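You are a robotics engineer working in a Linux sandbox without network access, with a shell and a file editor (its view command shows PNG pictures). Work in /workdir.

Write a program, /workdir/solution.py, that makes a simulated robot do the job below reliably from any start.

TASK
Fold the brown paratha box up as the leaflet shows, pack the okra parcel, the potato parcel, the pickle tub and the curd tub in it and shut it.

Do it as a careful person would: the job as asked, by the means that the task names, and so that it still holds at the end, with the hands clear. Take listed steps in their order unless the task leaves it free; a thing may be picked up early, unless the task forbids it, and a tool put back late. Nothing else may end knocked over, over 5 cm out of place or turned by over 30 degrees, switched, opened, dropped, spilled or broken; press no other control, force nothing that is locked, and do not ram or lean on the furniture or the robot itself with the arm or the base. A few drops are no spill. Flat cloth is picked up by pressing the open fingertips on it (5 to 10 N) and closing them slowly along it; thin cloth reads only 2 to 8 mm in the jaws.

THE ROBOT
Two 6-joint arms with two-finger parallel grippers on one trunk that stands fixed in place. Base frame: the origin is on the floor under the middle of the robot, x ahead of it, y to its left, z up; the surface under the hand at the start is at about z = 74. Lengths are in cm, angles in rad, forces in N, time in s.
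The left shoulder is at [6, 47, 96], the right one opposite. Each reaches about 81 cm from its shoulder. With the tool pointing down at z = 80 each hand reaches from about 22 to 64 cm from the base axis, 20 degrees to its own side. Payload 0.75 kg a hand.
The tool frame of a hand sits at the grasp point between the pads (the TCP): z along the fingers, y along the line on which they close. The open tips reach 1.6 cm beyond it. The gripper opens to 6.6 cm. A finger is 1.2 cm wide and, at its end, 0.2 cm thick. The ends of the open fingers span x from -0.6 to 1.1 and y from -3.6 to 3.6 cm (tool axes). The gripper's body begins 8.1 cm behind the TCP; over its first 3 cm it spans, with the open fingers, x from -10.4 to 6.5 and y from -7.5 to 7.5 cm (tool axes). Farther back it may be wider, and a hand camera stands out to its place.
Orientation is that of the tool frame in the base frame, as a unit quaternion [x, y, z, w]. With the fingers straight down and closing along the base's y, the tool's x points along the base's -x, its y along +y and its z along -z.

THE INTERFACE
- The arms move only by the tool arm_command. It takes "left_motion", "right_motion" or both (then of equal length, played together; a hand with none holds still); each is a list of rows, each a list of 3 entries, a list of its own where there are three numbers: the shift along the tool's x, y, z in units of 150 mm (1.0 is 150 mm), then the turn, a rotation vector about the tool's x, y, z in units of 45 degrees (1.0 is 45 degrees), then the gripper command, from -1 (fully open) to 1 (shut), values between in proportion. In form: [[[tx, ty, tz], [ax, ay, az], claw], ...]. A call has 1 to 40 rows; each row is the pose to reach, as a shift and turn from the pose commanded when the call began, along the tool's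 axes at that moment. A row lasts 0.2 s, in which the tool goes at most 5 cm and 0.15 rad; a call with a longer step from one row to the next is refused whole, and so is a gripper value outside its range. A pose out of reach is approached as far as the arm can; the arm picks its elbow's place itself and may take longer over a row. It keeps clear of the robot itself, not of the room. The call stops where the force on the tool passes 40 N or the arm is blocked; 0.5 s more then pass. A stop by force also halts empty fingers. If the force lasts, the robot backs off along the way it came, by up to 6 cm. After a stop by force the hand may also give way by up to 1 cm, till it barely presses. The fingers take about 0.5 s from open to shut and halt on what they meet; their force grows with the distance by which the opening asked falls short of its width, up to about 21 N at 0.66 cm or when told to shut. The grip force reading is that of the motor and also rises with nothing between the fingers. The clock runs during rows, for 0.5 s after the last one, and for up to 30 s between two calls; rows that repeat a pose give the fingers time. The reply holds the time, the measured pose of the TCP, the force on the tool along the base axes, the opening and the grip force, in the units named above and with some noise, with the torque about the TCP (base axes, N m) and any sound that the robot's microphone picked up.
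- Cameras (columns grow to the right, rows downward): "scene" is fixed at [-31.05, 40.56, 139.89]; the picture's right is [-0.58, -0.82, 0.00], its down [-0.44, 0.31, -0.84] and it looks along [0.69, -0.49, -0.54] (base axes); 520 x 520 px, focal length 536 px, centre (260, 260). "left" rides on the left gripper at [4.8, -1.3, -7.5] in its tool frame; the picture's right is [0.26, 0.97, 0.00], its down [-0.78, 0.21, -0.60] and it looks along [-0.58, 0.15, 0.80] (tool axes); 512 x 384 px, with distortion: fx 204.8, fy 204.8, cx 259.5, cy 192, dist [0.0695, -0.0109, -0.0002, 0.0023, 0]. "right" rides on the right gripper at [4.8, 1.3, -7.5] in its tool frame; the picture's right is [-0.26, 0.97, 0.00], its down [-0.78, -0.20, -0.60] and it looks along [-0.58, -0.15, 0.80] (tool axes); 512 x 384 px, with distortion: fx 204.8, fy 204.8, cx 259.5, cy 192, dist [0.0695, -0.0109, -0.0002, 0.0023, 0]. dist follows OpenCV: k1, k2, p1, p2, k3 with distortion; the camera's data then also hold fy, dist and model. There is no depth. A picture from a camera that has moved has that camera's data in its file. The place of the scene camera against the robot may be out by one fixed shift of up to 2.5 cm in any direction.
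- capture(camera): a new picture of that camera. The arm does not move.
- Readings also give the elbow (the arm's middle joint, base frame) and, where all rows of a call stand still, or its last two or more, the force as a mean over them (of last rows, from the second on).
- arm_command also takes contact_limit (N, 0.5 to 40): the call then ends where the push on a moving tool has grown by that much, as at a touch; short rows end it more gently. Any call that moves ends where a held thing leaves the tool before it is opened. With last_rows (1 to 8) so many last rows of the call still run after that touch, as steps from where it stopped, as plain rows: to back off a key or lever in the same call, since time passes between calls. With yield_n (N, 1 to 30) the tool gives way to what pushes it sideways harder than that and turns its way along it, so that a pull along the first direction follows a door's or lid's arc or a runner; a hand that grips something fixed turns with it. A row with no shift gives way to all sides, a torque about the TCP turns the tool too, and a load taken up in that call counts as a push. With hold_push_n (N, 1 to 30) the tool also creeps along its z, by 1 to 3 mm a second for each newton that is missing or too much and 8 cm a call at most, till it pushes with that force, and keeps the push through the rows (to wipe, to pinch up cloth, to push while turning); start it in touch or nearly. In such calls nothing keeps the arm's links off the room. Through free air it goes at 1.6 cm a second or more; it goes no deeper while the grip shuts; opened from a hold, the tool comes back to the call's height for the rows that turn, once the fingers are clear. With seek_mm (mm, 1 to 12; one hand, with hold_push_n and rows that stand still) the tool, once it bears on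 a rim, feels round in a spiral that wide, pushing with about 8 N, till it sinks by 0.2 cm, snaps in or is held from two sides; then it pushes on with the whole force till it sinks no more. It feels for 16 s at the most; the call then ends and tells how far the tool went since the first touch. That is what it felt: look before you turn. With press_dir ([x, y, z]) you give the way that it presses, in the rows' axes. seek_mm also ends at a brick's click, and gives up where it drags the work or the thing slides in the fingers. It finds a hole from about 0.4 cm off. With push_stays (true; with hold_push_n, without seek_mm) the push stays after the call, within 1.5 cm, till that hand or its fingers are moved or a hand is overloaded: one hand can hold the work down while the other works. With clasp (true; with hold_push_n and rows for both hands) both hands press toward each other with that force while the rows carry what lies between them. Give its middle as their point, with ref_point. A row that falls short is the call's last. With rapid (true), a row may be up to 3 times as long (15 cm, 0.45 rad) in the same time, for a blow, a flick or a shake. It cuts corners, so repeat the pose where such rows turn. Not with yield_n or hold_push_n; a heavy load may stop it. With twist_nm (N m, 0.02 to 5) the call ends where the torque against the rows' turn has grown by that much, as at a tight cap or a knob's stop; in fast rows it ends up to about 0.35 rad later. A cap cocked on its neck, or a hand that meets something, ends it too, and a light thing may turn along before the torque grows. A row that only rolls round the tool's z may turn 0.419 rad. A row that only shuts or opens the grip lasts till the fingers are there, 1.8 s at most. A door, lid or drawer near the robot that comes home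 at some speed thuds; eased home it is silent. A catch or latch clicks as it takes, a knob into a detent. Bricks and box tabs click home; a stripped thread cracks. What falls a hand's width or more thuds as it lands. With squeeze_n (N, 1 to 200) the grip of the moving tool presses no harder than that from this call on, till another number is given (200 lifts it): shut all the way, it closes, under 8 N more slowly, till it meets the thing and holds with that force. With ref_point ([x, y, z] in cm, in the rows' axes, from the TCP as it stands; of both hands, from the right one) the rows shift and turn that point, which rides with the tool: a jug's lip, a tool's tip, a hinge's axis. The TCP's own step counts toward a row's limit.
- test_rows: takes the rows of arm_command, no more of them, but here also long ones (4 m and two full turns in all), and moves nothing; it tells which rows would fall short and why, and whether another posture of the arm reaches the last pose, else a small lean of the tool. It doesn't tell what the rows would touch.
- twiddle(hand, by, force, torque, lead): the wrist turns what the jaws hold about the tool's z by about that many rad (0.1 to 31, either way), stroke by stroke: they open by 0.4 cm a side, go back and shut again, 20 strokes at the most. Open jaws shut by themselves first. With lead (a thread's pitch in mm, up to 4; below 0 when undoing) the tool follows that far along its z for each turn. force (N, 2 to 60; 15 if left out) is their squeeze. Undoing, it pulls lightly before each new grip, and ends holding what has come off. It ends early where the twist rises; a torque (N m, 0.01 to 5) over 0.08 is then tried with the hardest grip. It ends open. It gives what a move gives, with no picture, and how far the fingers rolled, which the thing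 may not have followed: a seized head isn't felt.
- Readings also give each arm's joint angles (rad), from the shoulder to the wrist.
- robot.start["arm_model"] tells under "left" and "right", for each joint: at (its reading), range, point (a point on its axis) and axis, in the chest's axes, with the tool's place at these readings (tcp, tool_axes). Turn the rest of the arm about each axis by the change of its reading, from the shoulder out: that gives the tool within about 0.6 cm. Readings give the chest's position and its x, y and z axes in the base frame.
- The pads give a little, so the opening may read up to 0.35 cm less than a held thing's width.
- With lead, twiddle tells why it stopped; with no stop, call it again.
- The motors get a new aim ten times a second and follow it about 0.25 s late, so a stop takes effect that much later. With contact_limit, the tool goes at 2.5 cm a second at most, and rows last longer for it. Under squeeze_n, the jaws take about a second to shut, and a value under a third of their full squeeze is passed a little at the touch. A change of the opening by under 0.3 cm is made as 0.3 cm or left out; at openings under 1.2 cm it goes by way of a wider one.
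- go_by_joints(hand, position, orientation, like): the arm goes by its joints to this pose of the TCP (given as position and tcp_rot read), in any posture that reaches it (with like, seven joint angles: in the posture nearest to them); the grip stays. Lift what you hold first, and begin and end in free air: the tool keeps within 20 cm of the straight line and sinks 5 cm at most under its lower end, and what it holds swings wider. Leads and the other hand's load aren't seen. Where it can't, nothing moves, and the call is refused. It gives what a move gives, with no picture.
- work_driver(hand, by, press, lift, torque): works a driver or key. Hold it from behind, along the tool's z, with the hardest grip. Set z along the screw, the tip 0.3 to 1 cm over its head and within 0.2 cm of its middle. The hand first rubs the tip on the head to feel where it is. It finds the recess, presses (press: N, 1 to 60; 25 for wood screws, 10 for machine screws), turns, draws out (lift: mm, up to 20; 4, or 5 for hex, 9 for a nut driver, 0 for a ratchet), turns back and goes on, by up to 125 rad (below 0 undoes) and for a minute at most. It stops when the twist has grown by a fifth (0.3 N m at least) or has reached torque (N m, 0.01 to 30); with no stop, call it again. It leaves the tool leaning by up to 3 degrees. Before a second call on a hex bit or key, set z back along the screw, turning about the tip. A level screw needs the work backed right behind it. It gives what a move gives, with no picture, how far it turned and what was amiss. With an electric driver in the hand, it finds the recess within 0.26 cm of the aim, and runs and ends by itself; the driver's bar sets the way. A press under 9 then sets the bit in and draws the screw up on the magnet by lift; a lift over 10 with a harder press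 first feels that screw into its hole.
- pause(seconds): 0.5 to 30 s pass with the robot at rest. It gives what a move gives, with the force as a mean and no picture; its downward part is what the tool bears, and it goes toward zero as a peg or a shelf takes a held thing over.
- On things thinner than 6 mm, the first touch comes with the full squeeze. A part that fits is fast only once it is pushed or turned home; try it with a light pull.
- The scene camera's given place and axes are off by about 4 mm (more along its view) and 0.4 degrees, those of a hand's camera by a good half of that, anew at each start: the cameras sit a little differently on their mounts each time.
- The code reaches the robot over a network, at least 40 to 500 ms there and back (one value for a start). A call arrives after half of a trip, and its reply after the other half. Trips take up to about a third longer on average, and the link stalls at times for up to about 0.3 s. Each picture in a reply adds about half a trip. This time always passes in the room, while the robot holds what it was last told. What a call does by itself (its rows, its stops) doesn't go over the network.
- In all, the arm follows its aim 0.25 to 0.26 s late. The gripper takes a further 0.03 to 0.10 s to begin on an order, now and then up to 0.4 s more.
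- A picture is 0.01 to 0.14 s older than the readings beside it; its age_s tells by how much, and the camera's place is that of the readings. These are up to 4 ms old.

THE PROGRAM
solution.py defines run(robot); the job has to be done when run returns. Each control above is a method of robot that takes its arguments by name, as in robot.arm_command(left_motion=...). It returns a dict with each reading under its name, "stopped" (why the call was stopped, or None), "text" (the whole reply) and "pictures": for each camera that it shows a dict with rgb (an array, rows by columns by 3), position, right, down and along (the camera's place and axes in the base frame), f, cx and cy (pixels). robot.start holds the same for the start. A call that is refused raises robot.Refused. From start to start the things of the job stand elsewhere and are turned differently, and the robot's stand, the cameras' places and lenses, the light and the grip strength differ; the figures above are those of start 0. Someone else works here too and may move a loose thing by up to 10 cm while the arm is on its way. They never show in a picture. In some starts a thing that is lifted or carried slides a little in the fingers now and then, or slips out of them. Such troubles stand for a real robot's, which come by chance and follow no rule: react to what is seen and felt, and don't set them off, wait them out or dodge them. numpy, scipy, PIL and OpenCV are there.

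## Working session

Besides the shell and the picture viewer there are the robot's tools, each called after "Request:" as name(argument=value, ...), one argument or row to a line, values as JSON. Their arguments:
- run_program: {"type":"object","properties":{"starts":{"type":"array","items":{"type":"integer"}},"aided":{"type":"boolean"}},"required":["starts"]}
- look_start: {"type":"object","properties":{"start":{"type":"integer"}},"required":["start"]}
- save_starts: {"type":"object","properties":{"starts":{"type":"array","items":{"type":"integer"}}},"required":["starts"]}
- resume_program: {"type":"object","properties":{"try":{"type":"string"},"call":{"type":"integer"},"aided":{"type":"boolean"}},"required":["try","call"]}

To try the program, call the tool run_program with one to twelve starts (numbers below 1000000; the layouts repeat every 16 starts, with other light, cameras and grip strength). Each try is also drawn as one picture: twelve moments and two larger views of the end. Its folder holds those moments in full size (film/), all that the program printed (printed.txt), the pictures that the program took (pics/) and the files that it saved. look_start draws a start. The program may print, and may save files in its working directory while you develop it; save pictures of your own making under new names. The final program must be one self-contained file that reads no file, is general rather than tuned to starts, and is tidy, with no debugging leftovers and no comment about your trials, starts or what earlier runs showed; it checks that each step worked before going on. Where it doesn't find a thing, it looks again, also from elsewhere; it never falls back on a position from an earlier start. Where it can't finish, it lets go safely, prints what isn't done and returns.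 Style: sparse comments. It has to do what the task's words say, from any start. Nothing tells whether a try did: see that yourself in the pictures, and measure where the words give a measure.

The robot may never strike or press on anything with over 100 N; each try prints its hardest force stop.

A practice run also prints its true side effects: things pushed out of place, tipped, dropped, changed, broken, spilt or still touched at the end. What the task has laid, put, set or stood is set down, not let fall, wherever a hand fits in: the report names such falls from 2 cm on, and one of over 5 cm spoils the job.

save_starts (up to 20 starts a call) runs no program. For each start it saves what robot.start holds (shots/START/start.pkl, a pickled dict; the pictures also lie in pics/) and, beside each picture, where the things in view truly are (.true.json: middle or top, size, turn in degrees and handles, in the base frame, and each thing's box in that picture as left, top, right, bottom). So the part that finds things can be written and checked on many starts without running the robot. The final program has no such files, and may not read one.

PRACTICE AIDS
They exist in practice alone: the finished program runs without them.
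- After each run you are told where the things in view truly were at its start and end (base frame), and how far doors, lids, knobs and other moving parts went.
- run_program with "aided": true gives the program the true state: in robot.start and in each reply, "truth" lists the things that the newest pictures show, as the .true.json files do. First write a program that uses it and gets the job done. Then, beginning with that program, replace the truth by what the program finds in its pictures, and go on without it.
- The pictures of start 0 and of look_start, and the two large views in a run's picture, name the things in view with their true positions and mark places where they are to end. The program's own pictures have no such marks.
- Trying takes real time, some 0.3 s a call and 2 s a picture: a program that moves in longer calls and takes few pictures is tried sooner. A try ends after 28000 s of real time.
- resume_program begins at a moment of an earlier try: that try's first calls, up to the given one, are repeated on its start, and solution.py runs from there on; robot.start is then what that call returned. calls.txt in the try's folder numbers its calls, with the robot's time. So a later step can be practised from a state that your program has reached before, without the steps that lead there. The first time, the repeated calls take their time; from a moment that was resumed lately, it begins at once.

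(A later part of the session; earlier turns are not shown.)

```bash
cd /workdir/src; cat works.py
```

```text
def flap_edge(width, angle):
    """The outer lower edge of a raised flap: how far out from its crease and how high."""
    a = math.radians(angle)
    return vec(width * math.cos(a) + 0.1 * math.sin(a), width * math.sin(a) - 0.1 * math.cos(a) + 0.1)


class Fold(Work):
    """Overbends a flap in strokes: one fingertip holds the card down, the other finger moves the flap."""

    LEAN, tries = 48, 10

    def __init__(self, shop, name, middle, out, side, width, peak, enough, spots):
        self.name, self.middle, self.out, self.side = name, middle, out, side
        self.width, self.peak, self.enough, self.spots = width, peak, enough, spots
        self.title, self.unsure, self.shapes = "fold the " + name, {name: (0, 111)}, [{name: 20}, {name: 90}]
        self.options = list(itertools.product((0, 10, -10, 20, -20), spots))
        self.reached = self.began = 0
        super().__init__(shop)

    def cost(self, option):
        return super().cost(option) + 0.15 * self.spots.index(option[1])

    def crease(self, card, skew, spot):
        return Crease(card, np.add(self.middle, spot * np.abs(self.out[::-1])), self.out, self.side, skew)

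    def poses(self, card, *option):
        k = self.crease(card, *option)
        poses = [k.pose(0, 1, 14, 0, FULL_GAP), k.pose(1, flap_edge(self.width, self.rest())[0] + 0.3, 0.2, 0, FULL_GAP)]
        poses += [k.pose(-1, -inside, 0.2, lean, gap) for inside, lean, gap in ((1, 14, 6), (3, 24, 6), (1, 36, 5), (3, 48, 5), (4, 48, 1))]
        return [(self.hand, p, R) for p, R, _ in poses]

    def lookouts(self, *option):
        """A low flap shows its angle best from outside, a steep one from inside."""
        k, rest = self.crease(self.card, *option), self.rest()
        asides = () if rest < 3 else ((8, 16, 0), (7, 15, 14), (4, 14, 14)) if rest < 45 else ((-9, 17, 0), (-7, 15, -12), (-4, 15, 0))
        return [(self.hand, *k.pose(0, *aside, FULL_GAP)[:2]) for aside in asides + ((1, 14, 0),)]

    def rest(self):
        return max(self.card[self.name], 0)

    def load(self):
        """How far what the flap carries stands out beyond its edge, and how high."""
        return 0.0, 0.0

    def done(self):
        return self.rest() > self.enough and (self.reached > self.peak - 9 or self.began > self.enough)

    def setback(self):
        return 0.3 * (self.rest() < self.began + 5)

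    def do(self, *option):
        rig, hand = self.rig, self.hand
        k, self.began = self.crease(self.card, *option), self.rest()
        rest = self.began if self.began > 6 else 0
        inside, depth = self.take(k, rest)
        self.reached = self.bend(k, rest, inside, depth) if rest or rig.squeeze(hand) > 3.5 else 0
        springs_to = self.card[self.name] = max(rest, 0.61 * (self.reached - 16))
        along, fingers = self.tip(k, -1)[0], rig.pose(hand)[1][:, 2]
        lean = math.degrees(math.atan2(fingers @ k.out, -fingers[2]))
        rows = rig.rows(hand, [k.pose(-1, along, 0.3, lean, rig.gap(hand)), k.pose(-1, along, 0.5, lean, FULL_GAP)], 0.35)
        away = [k.pose(-1, along, 1.0, max(0, min(lean, springs_to - 80)), FULL_GAP),
                k.pose(-1, along + 0.3, 8 + 0.6 * self.load()[1], 0, FULL_GAP), self.shop.lookout(self, option)[1:]]
        if self.reached > 130:
            self.shop.touched({name: (-28, 0) for name, panel in Card.PANELS.items() if panel[0] == self.name})
        if not rig.play(hand, rig.rows(hand, away, after=rows)):
            raise Balked

    def take(self, k, rest):
        """Sets the fingers astride the flap; tells how far inside the one stands and how deep the other has the edge."""
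        rig, hand = self.rig, self.hand
        (out, depth), (overhang, rim) = flap_edge(self.width, rest), self.load()
        end = flap_edge(self.width, self.peak)
        gap = min(FULL_GAP, out + max(3.2, 0.5 - end[0] - end[1] * math.tan(math.radians(self.LEAN))))
        lean = -2.2 if depth < 0.9 else 0
        if depth + rim < 1.5:
            self.go(k.pose(1, out + 0.3, depth + 2.5, lean, gap), k.pose(1, out + 0.3, 0.45, lean, gap), within=0.08, squeeze_n=200)
            inside = gap - out - 0.3
        else:
            far = max(out, 0.1) + overhang
            self.go(k.pose(1, far + 0.9, depth + rim + 2.5, lean, gap), k.pose(1, far + 0.9, 0.8, lean, gap), squeeze_n=200)
            self.go(k.pose(1, far - 0.2, 0.6, lean, gap), step=0.45)
            k.point = k.point + (self.tip(k, 1)[0] - far - 0.05) * k.out
            inside = rig.gap(hand) - far
        self.trim = np.zeros(3)
        for force in (4, 12):
            self.bear(k, [k.pose(-1, -inside, 0.17, lean, rig.gap(hand), gap)] * 2, -force * UP)
        if lean < 0:
            lowest = self.tip(k, 1)[1]
            while lean < 1.5 and self.tip(k, 1)[1] < lowest + 0.012:
                lowest, lean = min(lowest, self.tip(k, 1)[1]), lean + 0.25
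                self.bear(k, [k.pose(-1, -inside, 0.17, lean, rig.gap(hand), gap)], -16 * UP)
        if depth < 1.5:
            self.bear(k, [k.pose(-1, -inside, 0.17, lean, inside + out, inside + out - 0.6)] * 3, -18 * UP, squeeze_n=9)
            k.point = k.point + (self.tip(k, 1)[0] - out + 0.05) * k.out
        if self.tip(k, -1)[1] > 0.9:
            raise Balked
        return -self.tip(k, -1)[0], depth - self.tip(k, 1)[1]

    def bend(self, k, rest, inside, depth):
        """Leans the hand inwards and closes it as the flap goes over, till it slips or jams; tells the angle reached."""
        rig, gentle = self.rig, inside < 2.15
        steps = []
        for angle in np.arange(rest + 3, min(self.peak, 51 if not rest else 40 + 24 * inside if gentle else 180) + 1, 3.0):
            reach = flap_edge(self.width, angle) + (inside, -0.17)
            span, slope = np.linalg.norm(reach), math.degrees(math.atan2(reach[1], reach[0]))
            lean = max(slope - math.degrees(math.asin(min(1, depth / span))), angle - 80, 0)
            if lean > self.LEAN and angle - self.LEAN < 42:
                break
            lean = min(lean, self.LEAN)
            gap = span * math.cos(math.radians(slope - lean))
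            if angle > 90 + lean:
                gap = (inside * math.sin(math.radians(angle)) + 0.17) / math.sin(math.radians(angle - lean))
            steps.append((angle, k.pose(-1, -inside, 0.17, lean, gap, max(0.01, gap - (0.8 if gentle else 0.35)))))
        reached, least = rest, np.inf
        for group in np.array_split(np.arange(len(steps)), len(steps) // 4 or 1):
            angles, ways = zip(*(steps[i] for i in group)) if len(group) else ([rest], [])
            if not self.bear(k, ways, -26 * UP - 4 * k.out, 0.5, squeeze_n=10 if not rest else 12 if gentle else 200):
                break
            if not rest and rig.squeeze(self.hand) < 1:
                break
            lag = (rig.pose(self.hand)[0] - rig.goal(self.hand)[0]) @ k.out
            if angles[-1] < 105 and lag > least + 0.45:
                break
            reached, least = angles[-1], min(least, lag)
        return reached


class FrontWall(Fold):
    """Raises the front wall, with its inner wall already bent, far enough for a finger to get under it."""

    def __init__(self, shop):
        super().__init__(shop, "front wall", (0, 9.95), (0, 1), -1, 5.72, 68, 22, (-2, 0, 2))
        self.unsure = {"front wall": (0, 60)}
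        self.shapes = [{}]

    def load(self):
        return max(0, 5.1 * math.cos(math.radians(self.rest() + self.card["wall top"] + self.card["inner wall"] + 2))), 5.1

    def done(self):
        return self.rest() > self.enough


class Ear(Work):
    """Turns an ear in: one fingertip stands inside the corner, the other sweeps round it."""

    ANCHOR, PEAK = vec(-2.3, -2.6), 135
    options = [(0, 1), (0, -1)]

    def __init__(self, shop, sx, sy):
        self.signs = vec(sx, sy)
        self.name = "%s %s ear" % ("left" if sx > 0 else "right", "front" if sy > 0 else "back")
        self.title, self.unsure = "turn in the " + self.name, {self.name: (0, 111)}
        super().__init__(shop)

    def cost(self, option):
        return super().cost(option) + 0.5 * (option[1] < 0)

    def pose(self, card, way, anchor, finger, height):
        span = np.subtract(finger, anchor)
        k = Crease(card, self.signs * np.add(anchor, (9.6, 9.7)), self.signs * unit(span), -way * self.signs[1])
        return k, k.pose(-1, 0, height, 4, min(FULL_GAP, np.linalg.norm(span)))

    def sweep(self, angle):
        clear = 0.85 - 0.75 * min(1, angle / 110)
        return (3.0 + 0.6 * angle / self.PEAK) * polar(angle + 90) + clear * polar(angle)

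    def poses(self, card, _, way):
        stations = [((2.7, 1.8), 14), ((2.7, 1.8), 0.2)] + [(self.sweep(angle), 0.2) for angle in (0, 70, self.PEAK)]
        return [(self.hand, *self.pose(card, way, self.ANCHOR, *station)[1][:2]) for station in stations]

    def done(self):
        return self.card[self.name] > 55

    def do(self, _, way):
        def pose(finger, height, anchor=self.ANCHOR):
            return self.pose(self.card, way, anchor, finger, height)

        self.go(*(pose((2.7, 1.8), height, (-1.9, -2.9))[1] for height in (7, 1.0)), squeeze_n=200)
        k, down = pose((1.6, 2.7), 0.17)
        self.trim = np.zeros(3)
        self.bear(k, [pose((1.6, 2.7), 0.6)[1], down], -4 * UP)
        self.bear(k, [down] * 2, -14 * UP)
        steps = [pose(self.sweep(angle), 0.17) for angle in range(0, self.PEAK + 1, 15)]
        for i in range(0, len(steps), 2):
            self.bear(steps[i][0], [step[1] for step in steps[i:i + 2]], -18 * UP, 0.5)
        k, eased = pose((-1.2, 3.5), 0.17)
        self.bear(k, [eased], -6 * UP)
        self.card[self.name] = 72
        self.move(pose((-1.2, 3.5), 1)[1], pose((-1.2, 3.5), 8)[1])


class Roll(Work):
    """The right hand holds the floor down; the left raises the front wall, rolls the inner wall over and pinches
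    both together. Then the right presses on their top till the tabs click."""

    hand, title = "left", "roll the front wall over and latch it"
    options = list(itertools.product((-25, -15, -33), (12, 0, 22)))
    unsure = {"front wall": (15, 65)}
    LOCKS = ["front wall", "wall top", "inner wall", "left side", "right side", "left front ear", "right front ear"]

    def cost(self, option):
        return self.handicap[option] + abs(option[0] + 25) / 12 + abs(option[1] - 12) / 25

    @staticmethod
    def creases(card, skew, hold_skew):
        return Crease(card, (-1.5, 9.95), (0, 1), -1, skew), Crease(card, (1.5, -7.5), (1, 0), -1, hold_skew), Crease(card, (7, 9.6), (1, 0), -1)

    @staticmethod
    def under(angle, clear=0.0):
        """The place of a fingertip whose finger bears the front wall at this angle."""
        steep = max(angle, 55)
        along, height = 5.72 * polar(angle) - 1.4 * polar(steep) + (0.1 + clear) * polar(steep - 90)
        return vec(along, max(height + 0.1, 0.55))

    @staticmethod
    def rolling(k, angle):
        """One finger behind the front wall, the other tip on the inner wall as it points down by this angle."""
        s = np.clip(angle / 60, 0, 1)
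        inner = vec(0.3 - 0.75 * s, 5.75 - 0.45 * s) - 4 * polar(angle) + 0.1 * polar(angle + 90)
        lean, along = math.radians(np.interp(angle, (-15, 40, 70, 90), (33, 22, 10, 4))), 0.4 - 0.3 * s
        return k.between(vec(along, inner[1] - (along - inner[0]) * math.tan(lean)), inner, 0.2)

    @staticmethod
    def pinching(k):
        return k.pose(1, 0.1, 1.0, -1, 0.65, 0)

    def poses(self, card, *option):
        k, hold, top = self.creases(card, *option)
        left = [k.pose(1, *self.under(angle, 0.7), lean, FULL_GAP) for angle, lean in ((25, -35), (86, -43))]
        left += [self.rolling(k, angle) for angle in (-15, 40, 90)] + [self.pinching(k)]
        right = [hold.pose(0, 0, height, 0, 3) for height in (15, 0.2)] + [top.pose(0, 0, height, -30, 0) for height in (9, 5.5)]
        return [("right", p, R) for p, R, _ in right] + [("left", p, R) for p, R, _ in left]

    def done(self):
        return bool(self.card.locked)

    def follow(self, ways, trimmed, **options):
        """Moves on by a little; what the hand falls short of along some directions is added to the next move."""
        self.move(*[(p + self.trim, R, gap) for p, R, gap in ways], step=0.5, **options)
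        lack = ways[-1][0] - self.rig.pose(self.hand)[0]
        self.trim = self.trim + 0.6 * sum(np.clip(lack @ direction, -0.5, 0.5) * direction for direction in trimmed)
        if lack[2] < -1.3:
            raise Balked

    def do(self, *option):
        rig, card, shop = self.rig, self.card, self.shop
        _, hold, _ = self.creases(card, *option)
        self.go(hold.pose(0, 0, 8, 0, 3), hold.pose(0, 0, 1, 0, 3), hand="right")
        for force in (5, 20):
            self.move(*[hold.pose(0, 0, 0.2, 0, 3)] * 2, hand="right", push=-force * UP, at=hold.offset(0, 3))
        shop.fly("left", *shop.vantage("left", card.at(0, 8), card.at(-5, 23, 21)))
        if shop.track("left") < 0.5:
            raise Balked
        k, _, top = self.creases(card, *option)
        first = self.under(card["front wall"], 0.7)
        shop.fly("left", *k.pose(1, *(first + 7 * polar(55)), -35, FULL_GAP))
        self.go(k.pose(1, *first, -35, FULL_GAP), step=2, squeeze_n=200)
        self.trim, clicks = np.zeros(3), rig.clicks
        for angles in np.array_split(np.linspace(card["front wall"], 75, 9), 3) + [(80,), (83,), (85,), (86,)]:
            self.follow([k.pose(1, *self.under(angle), np.interp(angle, (60, 83), (-35, -43)), FULL_GAP) for angle in angles], (k.out, UP))
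        card["front wall"] = 48
        self.follow([k.pose(1, *self.under(86), -42, 5.6)] * 2, (k.out, UP))
        for angles in np.split(np.arange(-15, 91, 5), (1, 2, 3, 4, 5, 7, 9, 12, 15, 18, 21)):
            self.follow([self.rolling(k, angle) for angle in angles], (k.out,), push=-3 * UP)
        card["wall top"] = 28
        self.move(*[self.pinching(k)] * 3, squeeze_n=7)
        self.latch(top)
        if rig.clicks > clicks:
            card.locked = self.LOCKS
            for name in self.LOCKS:
                card[name] = 90
        rig.grip("left", 3 if card.locked else FULL_GAP)
        self.move(k.pose(0, -0.2, 11, -10, rig.opening["left"]))

    def latch(self, top):
        (p, R), clicks = self.rig.goal("right"), self.rig.clicks
        self.go((p + 9 * UP, R), top.pose(0, 0, 9, -30, 0), top.pose(0, 0, 6.4, -30, 0), hand="right", within=0.08)
        for force in (3, 12, 20, 27, 33, 38, 44, 50, 50):
            self.rig.move("right", *[top.pose(0, 0, 5.5, -30, 0)] * 2, push=-force * UP)
            if self.rig.clicks > clicks + 1:
                break
        self.move(top.pose(0, 0, 9, -30, 0), hand="right")


class Held(Work):
    """A step for which the left hand holds the box by its front wall."""

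    def holding(self, card, skew, height, gap=2.2):
        return Crease(card, (-2.5, 9.72), (0, 1), -1, skew).pose(0, 0, height, 0, gap)

    def cost(self, option):
        return self.handicap[option] + abs(option[0] + 20) / 25

    def poses(self, card, skew, *option):
        look = Crease(card, (-5, -14), (0, -1), 1).pose(0, 0, 17, 0, 0)
        return ([("right", p, R) for p, R, _ in [look] + self.reaching(card, *option)]
                + [("left", *self.holding(card, skew, height)[:2]) for height in (11, 2.5)])

    def do(self, skew, *option):
        rig, shop = self.rig, self.shop
        shop.fly("left", *self.holding(self.card, skew, 11))
        for height in (7, 2.5):
            self.go(self.holding(self.card, skew, height), hand="left")
        rig.grip("left", 0, squeeze_n=200)
        if not 0.2 < rig.gap("left") < 1.2 or shop.track("right") < 0.5:
            raise Balked
        self.work(*option)
        p, R = rig.goal("left")
        rig.grip("left", 2.2)
        self.move((p + 8 * UP, R), hand="left")


class BackEars(Held):
    """Overbends the back ears, so that they rest out of the back wall's way."""

    title = "set the back ears square"
    options = list(itertools.product((-25, -12, -35), (-12, 0, 12), (25, 12, 0)))
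    unsure = {"left back ear": (50, 111), "right back ear": (50, 111)}

    def cost(self, option):
        return super().cost(option) + abs(option[1] + 12) / 60 + abs(option[2] - 25) / 60

    @staticmethod
    def pushing(card, sign, skew, angle, height=3.7, clear=0.0):
        normal = polar(-angle)
        x, y = 3.2 * polar(-angle - 90) + normal * (0.1 + clear + vec(0.6, 0.45))
        return Crease(card, (sign * (9.6 + x), y - 9.7), (0, -1), 1, skew).pose(0, 0, height, 0, 0)

    def reaching(self, card, *skews):
        return [self.pushing(card, sign, skew, angle) for sign, skew in zip((1, -1), skews) for angle in (70, 166)]

    def done(self):
        return min(self.card[name] for name in self.unsure) > 81

    def work(self, *skews):
        for sign, skew, name in zip((1, -1), skews, self.unsure):
            first = min(self.card[name], 70)
            self.go(*(self.pushing(self.card, sign, skew, first, height, 1) for height in (9, 3.7)))
            self.move(*(self.pushing(self.card, sign, skew, angle) for angle in (80, 95, 110, 125, 140, 155, 166)), step=0.6)
            self.card[name] = 90
            self.move(*(self.pushing(self.card, sign, skew, *way) for way in ((130,), (90,), (80, 3.7, 0.5), (80, 9, 0.5))), step=1.5)


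class BackWall(Held):
    """Takes the lid by its flap and swings it over the box, which creases the back wall."""

    title = "raise the back wall"
    options = list(itertools.product((-25, -12, -35), (0, 12, -12)))
    shapes = [{"back wall": 10}, {"back wall": 90}]
    unsure = {"back wall": (0, 60), "lid": (-30, 30), "lid flap": (40, 100)}

    def cost(self, option):
        return super().cost(option) + abs(option[1]) / 25

    @staticmethod
    def swung(card, skew, angle, gap=0, up=0.0, pull=-0.15):
        flap = (24.5 + pull) * polar(angle) + (2.4 + up) * polar(min(angle + 63, 135))
        return Crease(card, (0, -9.95), (0, -1), 1, skew).pose(0, *flap, min(angle - 27, 45), gap)

    def reaching(self, card, skew):
        return [self.swung(card, skew, angle) for angle in range(0, 104, 17)]

    def done(self):
        return lid_end(self.card)[1] > 2.2

    def work(self, skew):
        card = self.card
        first = math.degrees(math.atan2(*lid_end(card)[::-1]))
        self.shop.fly("right", *self.swung(card, skew, first, 3, 9, 0))
        self.go(self.swung(card, skew, first, 3, 0, 0), step=2)
        self.rig.grip("right", 0, squeeze_n=200)
        self.move(*(self.swung(card, skew, angle) for angle in np.linspace(first, 103, 21)))
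        self.move(*(self.swung(card, skew, angle) for angle in range(95, 29, -5)))
        self.rig.grip("right", 3)
        card["back wall"], card["lid"] = 20, -2
        self.move(self.swung(card, skew, 30, 3, 6))


def on_lid(wall, lid, distance, off=0.0):
    """A place on the lid's outside, as seen along the back wall's lower crease."""
    return 5.28 * polar(wall) + distance * polar(wall + lid) + off * polar(wall + lid - 90) + (0, 0.1)


def lid_end(card):
    return on_lid(card["back wall"], card["lid"], 19.22)
```

```bash
cd /workdir/src; cat dbg.py
```

```text
import sys, types, pickle, os, time as _time, traceback
np.set_printoptions(precision=2, suppress=True, linewidth=250)
_log = open("log.txt", "w", buffering=1)
def log(*a):
    print(*a, file=_log)
_STD = ("stops so far", "time", "left_", "right_", "left j", "right j", "chest")
_short = lambda k: "".join(w[0] for w in k.split())
class Spy:
    def __init__(s, robot):
        s.robot, s.start, s.Refused, s.calls, s.truth, s.rig, s.unsure = robot, robot.start, robot.Refused, 0, {}, None, ()
        s.take(robot.start); s.shown, s.until = {}, 1e9
    def take(s, r):
        for t in r.get("truth") or []:
            s.truth[t["name"].replace("brown paratha box ", "")] = dict(t, call=s.calls)
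    def brief(s):
        b = s.truth.get("brown paratha box")
        if not b: return ""
        return "| %s %.0f %s " % (b["centre"], (b["yaw"] % 360) - 180, b["tilt"] or "") + " ".join("%s=%.0f" % (_short(k), t["now"]) for k, t in sorted(s.truth.items()) if "now" in t and abs(t["now"]) > 0.9 and t["call"] == s.calls)
    def moved(s):
        out = ""
        for k, t in s.truth.items():
            if "now" not in t and "centre" in t and k != "brown paratha box":
                v = np.r_[t["centre"], t.get("yaw", 0) / 15, t.get("tilt", 0) / 15]
                if k in s.shown and np.abs(v - s.shown[k]).max() > 0.15: out += " MOVED %s %s y%.0f t%.0f" % (k, t["centre"], t.get("yaw", 0), t.get("tilt", 0))
                if k not in s.shown or np.abs(v - s.shown[k]).max() > 0.15: s.shown[k] = v
        return out
    def __getattr__(s, name):
        def call(**kw):
            r = getattr(s.robot, name)(**kw)
            s.calls += 1; s.take(r)
            if name == "arm_command" and s.rig:
                rig = s.rig; rig.reading = r
                h = "left" if "left_motion" in kw else "right"
                extra = [l[:110] for l in r["text"].split("\n") if not l.startswith(_STD)]
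                p, R = rig.pose(h); g, G = rig.goal(h)
                log(s.calls, "t%.1f" % r["time"], h[0], len(kw[h + "_motion"]), "at", p, "err", p - g, np.degrees(rotvec(R @ G.T)).round(1), "F", rig.force(h), "gap", rig.gap(h), r[h + "_finger_force"], *extra, s.brief() + s.moved())
            return r
        return call
SPY = None
def after(cls, name):
    def deco(f):
        old = getattr(cls, name)
        def new(self, *a, **k):
            out = old(self, *a, **k); f(self, out, *a, **k); return out
        setattr(cls, name, new)
    return deco
def before(cls, name):
    def deco(f):
        old = getattr(cls, name)
        def new(self, *a, **k):
            f(self, *a, **k); return old(self, *a, **k)
        setattr(cls, name, new)
    return deco
def true_state(card):
    T = SPY.truth; s = card.state.copy()
    if "brown paratha box" not in T: return s
    b = T["brown paratha box"]
    s[:2] = b["centre"][:2]; s[5] = wrap(math.radians(b["yaw"] + 180))
    for n in card.NAMES[1:]:
        if n in T: s[card.index(n)] = math.radians(T[n].get("now", 0))
    return s
def compare(card, *tag):
    s = true_state(card); e = card.state - s
    log("SEE", SPY.calls, *tag, card.state[:2], "%.0f" % math.degrees(card.heading), "err", e[:2], "%.1f" % math.degrees(wrap(e[5])),
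        " ".join("%s=%.0f/%.0f" % (_short(n), card[n], math.degrees(s[card.index(n)])) for n in card.NAMES[1:] if abs(wrap(e[card.index(n)])) > 0.09 or n in getattr(SPY, "unsure", ())))
@after(Rig, "__init__")
def _(rig, out, robot): SPY.rig = rig
@after(Rig, "look")
def _(rig, pic, camera):
    ok, jpg = cv2.imencode(".png", np.asarray(pic["rgb"], np.uint8))
    pickle.dump(dict(pic=dict(pic, rgb=jpg), truth=SPY.truth, error={h: a.error for h, a in rig.arms.items()}, state=SPY.eyes.card.state.copy(), unsure=dict(SPY.job.shop.unsure) if SPY.job.shop else {}, locked=SPY.eyes.card.locked, tints=SPY.eyes.tints[camera].astype(np.float32) if camera in HANDS else None), open("p%04d.pkl" % SPY.calls, "wb"))
@after(Eyes, "__init__")
def _(eyes, out, rig): SPY.eyes = eyes
@after(Eyes, "sighting")
def _(eyes, s, view):
    if not s: log("CAL no sighting", SPY.calls)
@after(Eyes, "adjust")
def _(eyes, ok, S):
    if not ok or len(S) > 15: log("CAL", SPY.calls, len(S), ok, "worst %.1f prior %.1f" % (max(eyes.misfits[1:]), eyes.misfits[0]))
@after(Eyes, "calibrate")
def _(eyes, out):
    compare(eyes.card, "calibrated")
def name_of(w): return getattr(w, "title", type(w).__name__)
@after(Shop, "track")
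def _(shop, share, hand):
    SPY.unsure = tuple(shop.unsure); compare(shop.card, hand[0], "share %.2f" % share)
@after(Shop, "plan")
def _(shop, plan, work):
    b, s, m = shop.rate(work, shop.card.place[None])
    log("PLAN", SPY.calls, name_of(work), "here", work.options[b[0]], "slack %.1f room %.1f" % (s[0], shop.room_for(work.shapes, shop.card.place[None])[0]), *(("->", plan[0] * (1, 1, 57.3), plan[1]) if plan else ()))
@before(Shop, "withdraw")
def _(shop): log("BALK", SPY.calls, traceback.format_exc().strip().split("\n")[-6:-2])
@after(Fold, "take")
def _(w, out, k, rest): log("TAKE", SPY.calls, w.name, "rest %.0f inside %.1f depth %.2f" % (rest, *out), "skew", k.skew)
@after(Fold, "bend")
def _(w, out, *a): log("BEND", SPY.calls, "to %.0f" % out)
@before(Shop, "hover")
def _(shop, *a):
    if shop.rig.reading["time"] > SPY.until: SPY.until = 1e9; raise Trouble("time is up")
@before(Pack, "fetch")
def _(w, *a):
    if w.rig.reading["time"] > SPY.until: SPY.until = 1e9; raise Trouble("time is up")
@after(Pack, "route")
def _(w, r, item): log("ROUTE", SPY.calls, item.name, r[0], r[1], r[2] * (1, 1, 1, 57.3), r[3] * (1, 1, 1, 57.3))
@after(Pack, "sight")
def _(w, ok, item, view, near, reach):
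    t = SPY.truth.get(item.name)
    if t and (ok or reach < 20):
        e = item.place[:3] - vec(*t["centre"][:2], t["foot_top_z"][0]) if ok else ""
        log("ITEM", SPY.calls, item.name, ok, "%.2f" % item.score, t["centre"], "err", e, "%.0f" % math.degrees(wrap(2 * (item.place[3] - math.radians(t["yaw"] + 90))) / 2) if ok and "parcel" in item.name else "")
@after(Pack, "bring")
def _(w, ok, hand, item, *a): log("BRING", SPY.calls, item.name, ok, w.rig.gap(hand))
BUDGET = dict(survey=400, sides=380, ears=280, inner_wall=200, front_wall=150, roll=300, lid_flaps=480, back_ears=130, back_wall=130, pack=520, shut=200)
def save(job, k):
    robot, job.rig.robot = job.rig.robot, None
    pickle.dump((dict(job.__dict__, steps=None), SPY.calls, SPY.truth), open("ck%d.pkl" % k, "wb"))
    job.rig.robot = robot
    log("CK", k, "call", SPY.calls, "t %.0f" % job.rig.reading["time"], "real %.0f" % (_time.time() - _T0), "next", job.steps[k].__name__ if k < len(job.steps) else "")
_T0 = _time.time()
_m = sys.modules["sol"] = types.ModuleType("sol")
for _n, _c in list(globals().items()):
    if isinstance(_c, type) and _c.__module__ == Rig.__module__ and _c is not Rig or _c is Rig: setattr(_m, _n, _c)
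for _c in vars(_m).values():
    if isinstance(_c, type): _c.__module__ = "sol"
def drive(robot, last=99, resume=None):
    global SPY
    SPY = Spy(robot); job = SPY.job = Job(SPY); first = 0
    if robot.start["time"] > 5:
        import glob
        for f in glob.glob("/workdir/runs/%s/ck*.pkl" % resume):
            d, calls, truth = pickle.load(open(f, "rb"))
            if abs(d["rig"].reading["time"] - robot.start["time"]) < 6 and np.abs(d["rig"].joints("right") - job.rig.joints("right")).max() < 0.01:
                first = int(re.search(r"ck(\d+)", f)[1]); job.__dict__.update(d, steps=job.steps)
                job.rig.robot, job.rig.reading, SPY.calls, SPY.rig, SPY.eyes = SPY, robot.start, calls, job.rig, job.eyes
                SPY.truth = dict(truth, **SPY.truth); break
        else: log("FAIL no checkpoint"); return
    for k in range(first, min(last, len(job.steps))):
        SPY.until = job.rig.reading["time"] + BUDGET[job.steps[k].__name__]
        try:
            job.steps[k]()
        except Exception as e:
            log("FAIL", SPY.calls, job.steps[k].__name__, repr(e))
            if not isinstance(e, Trouble): log(traceback.format_exc())
            if not job.shop: return
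            job.shop.withdraw()
        save(job, k + 1)
        if job.rig.reading["time"] > 1900: break
    log("END")
```

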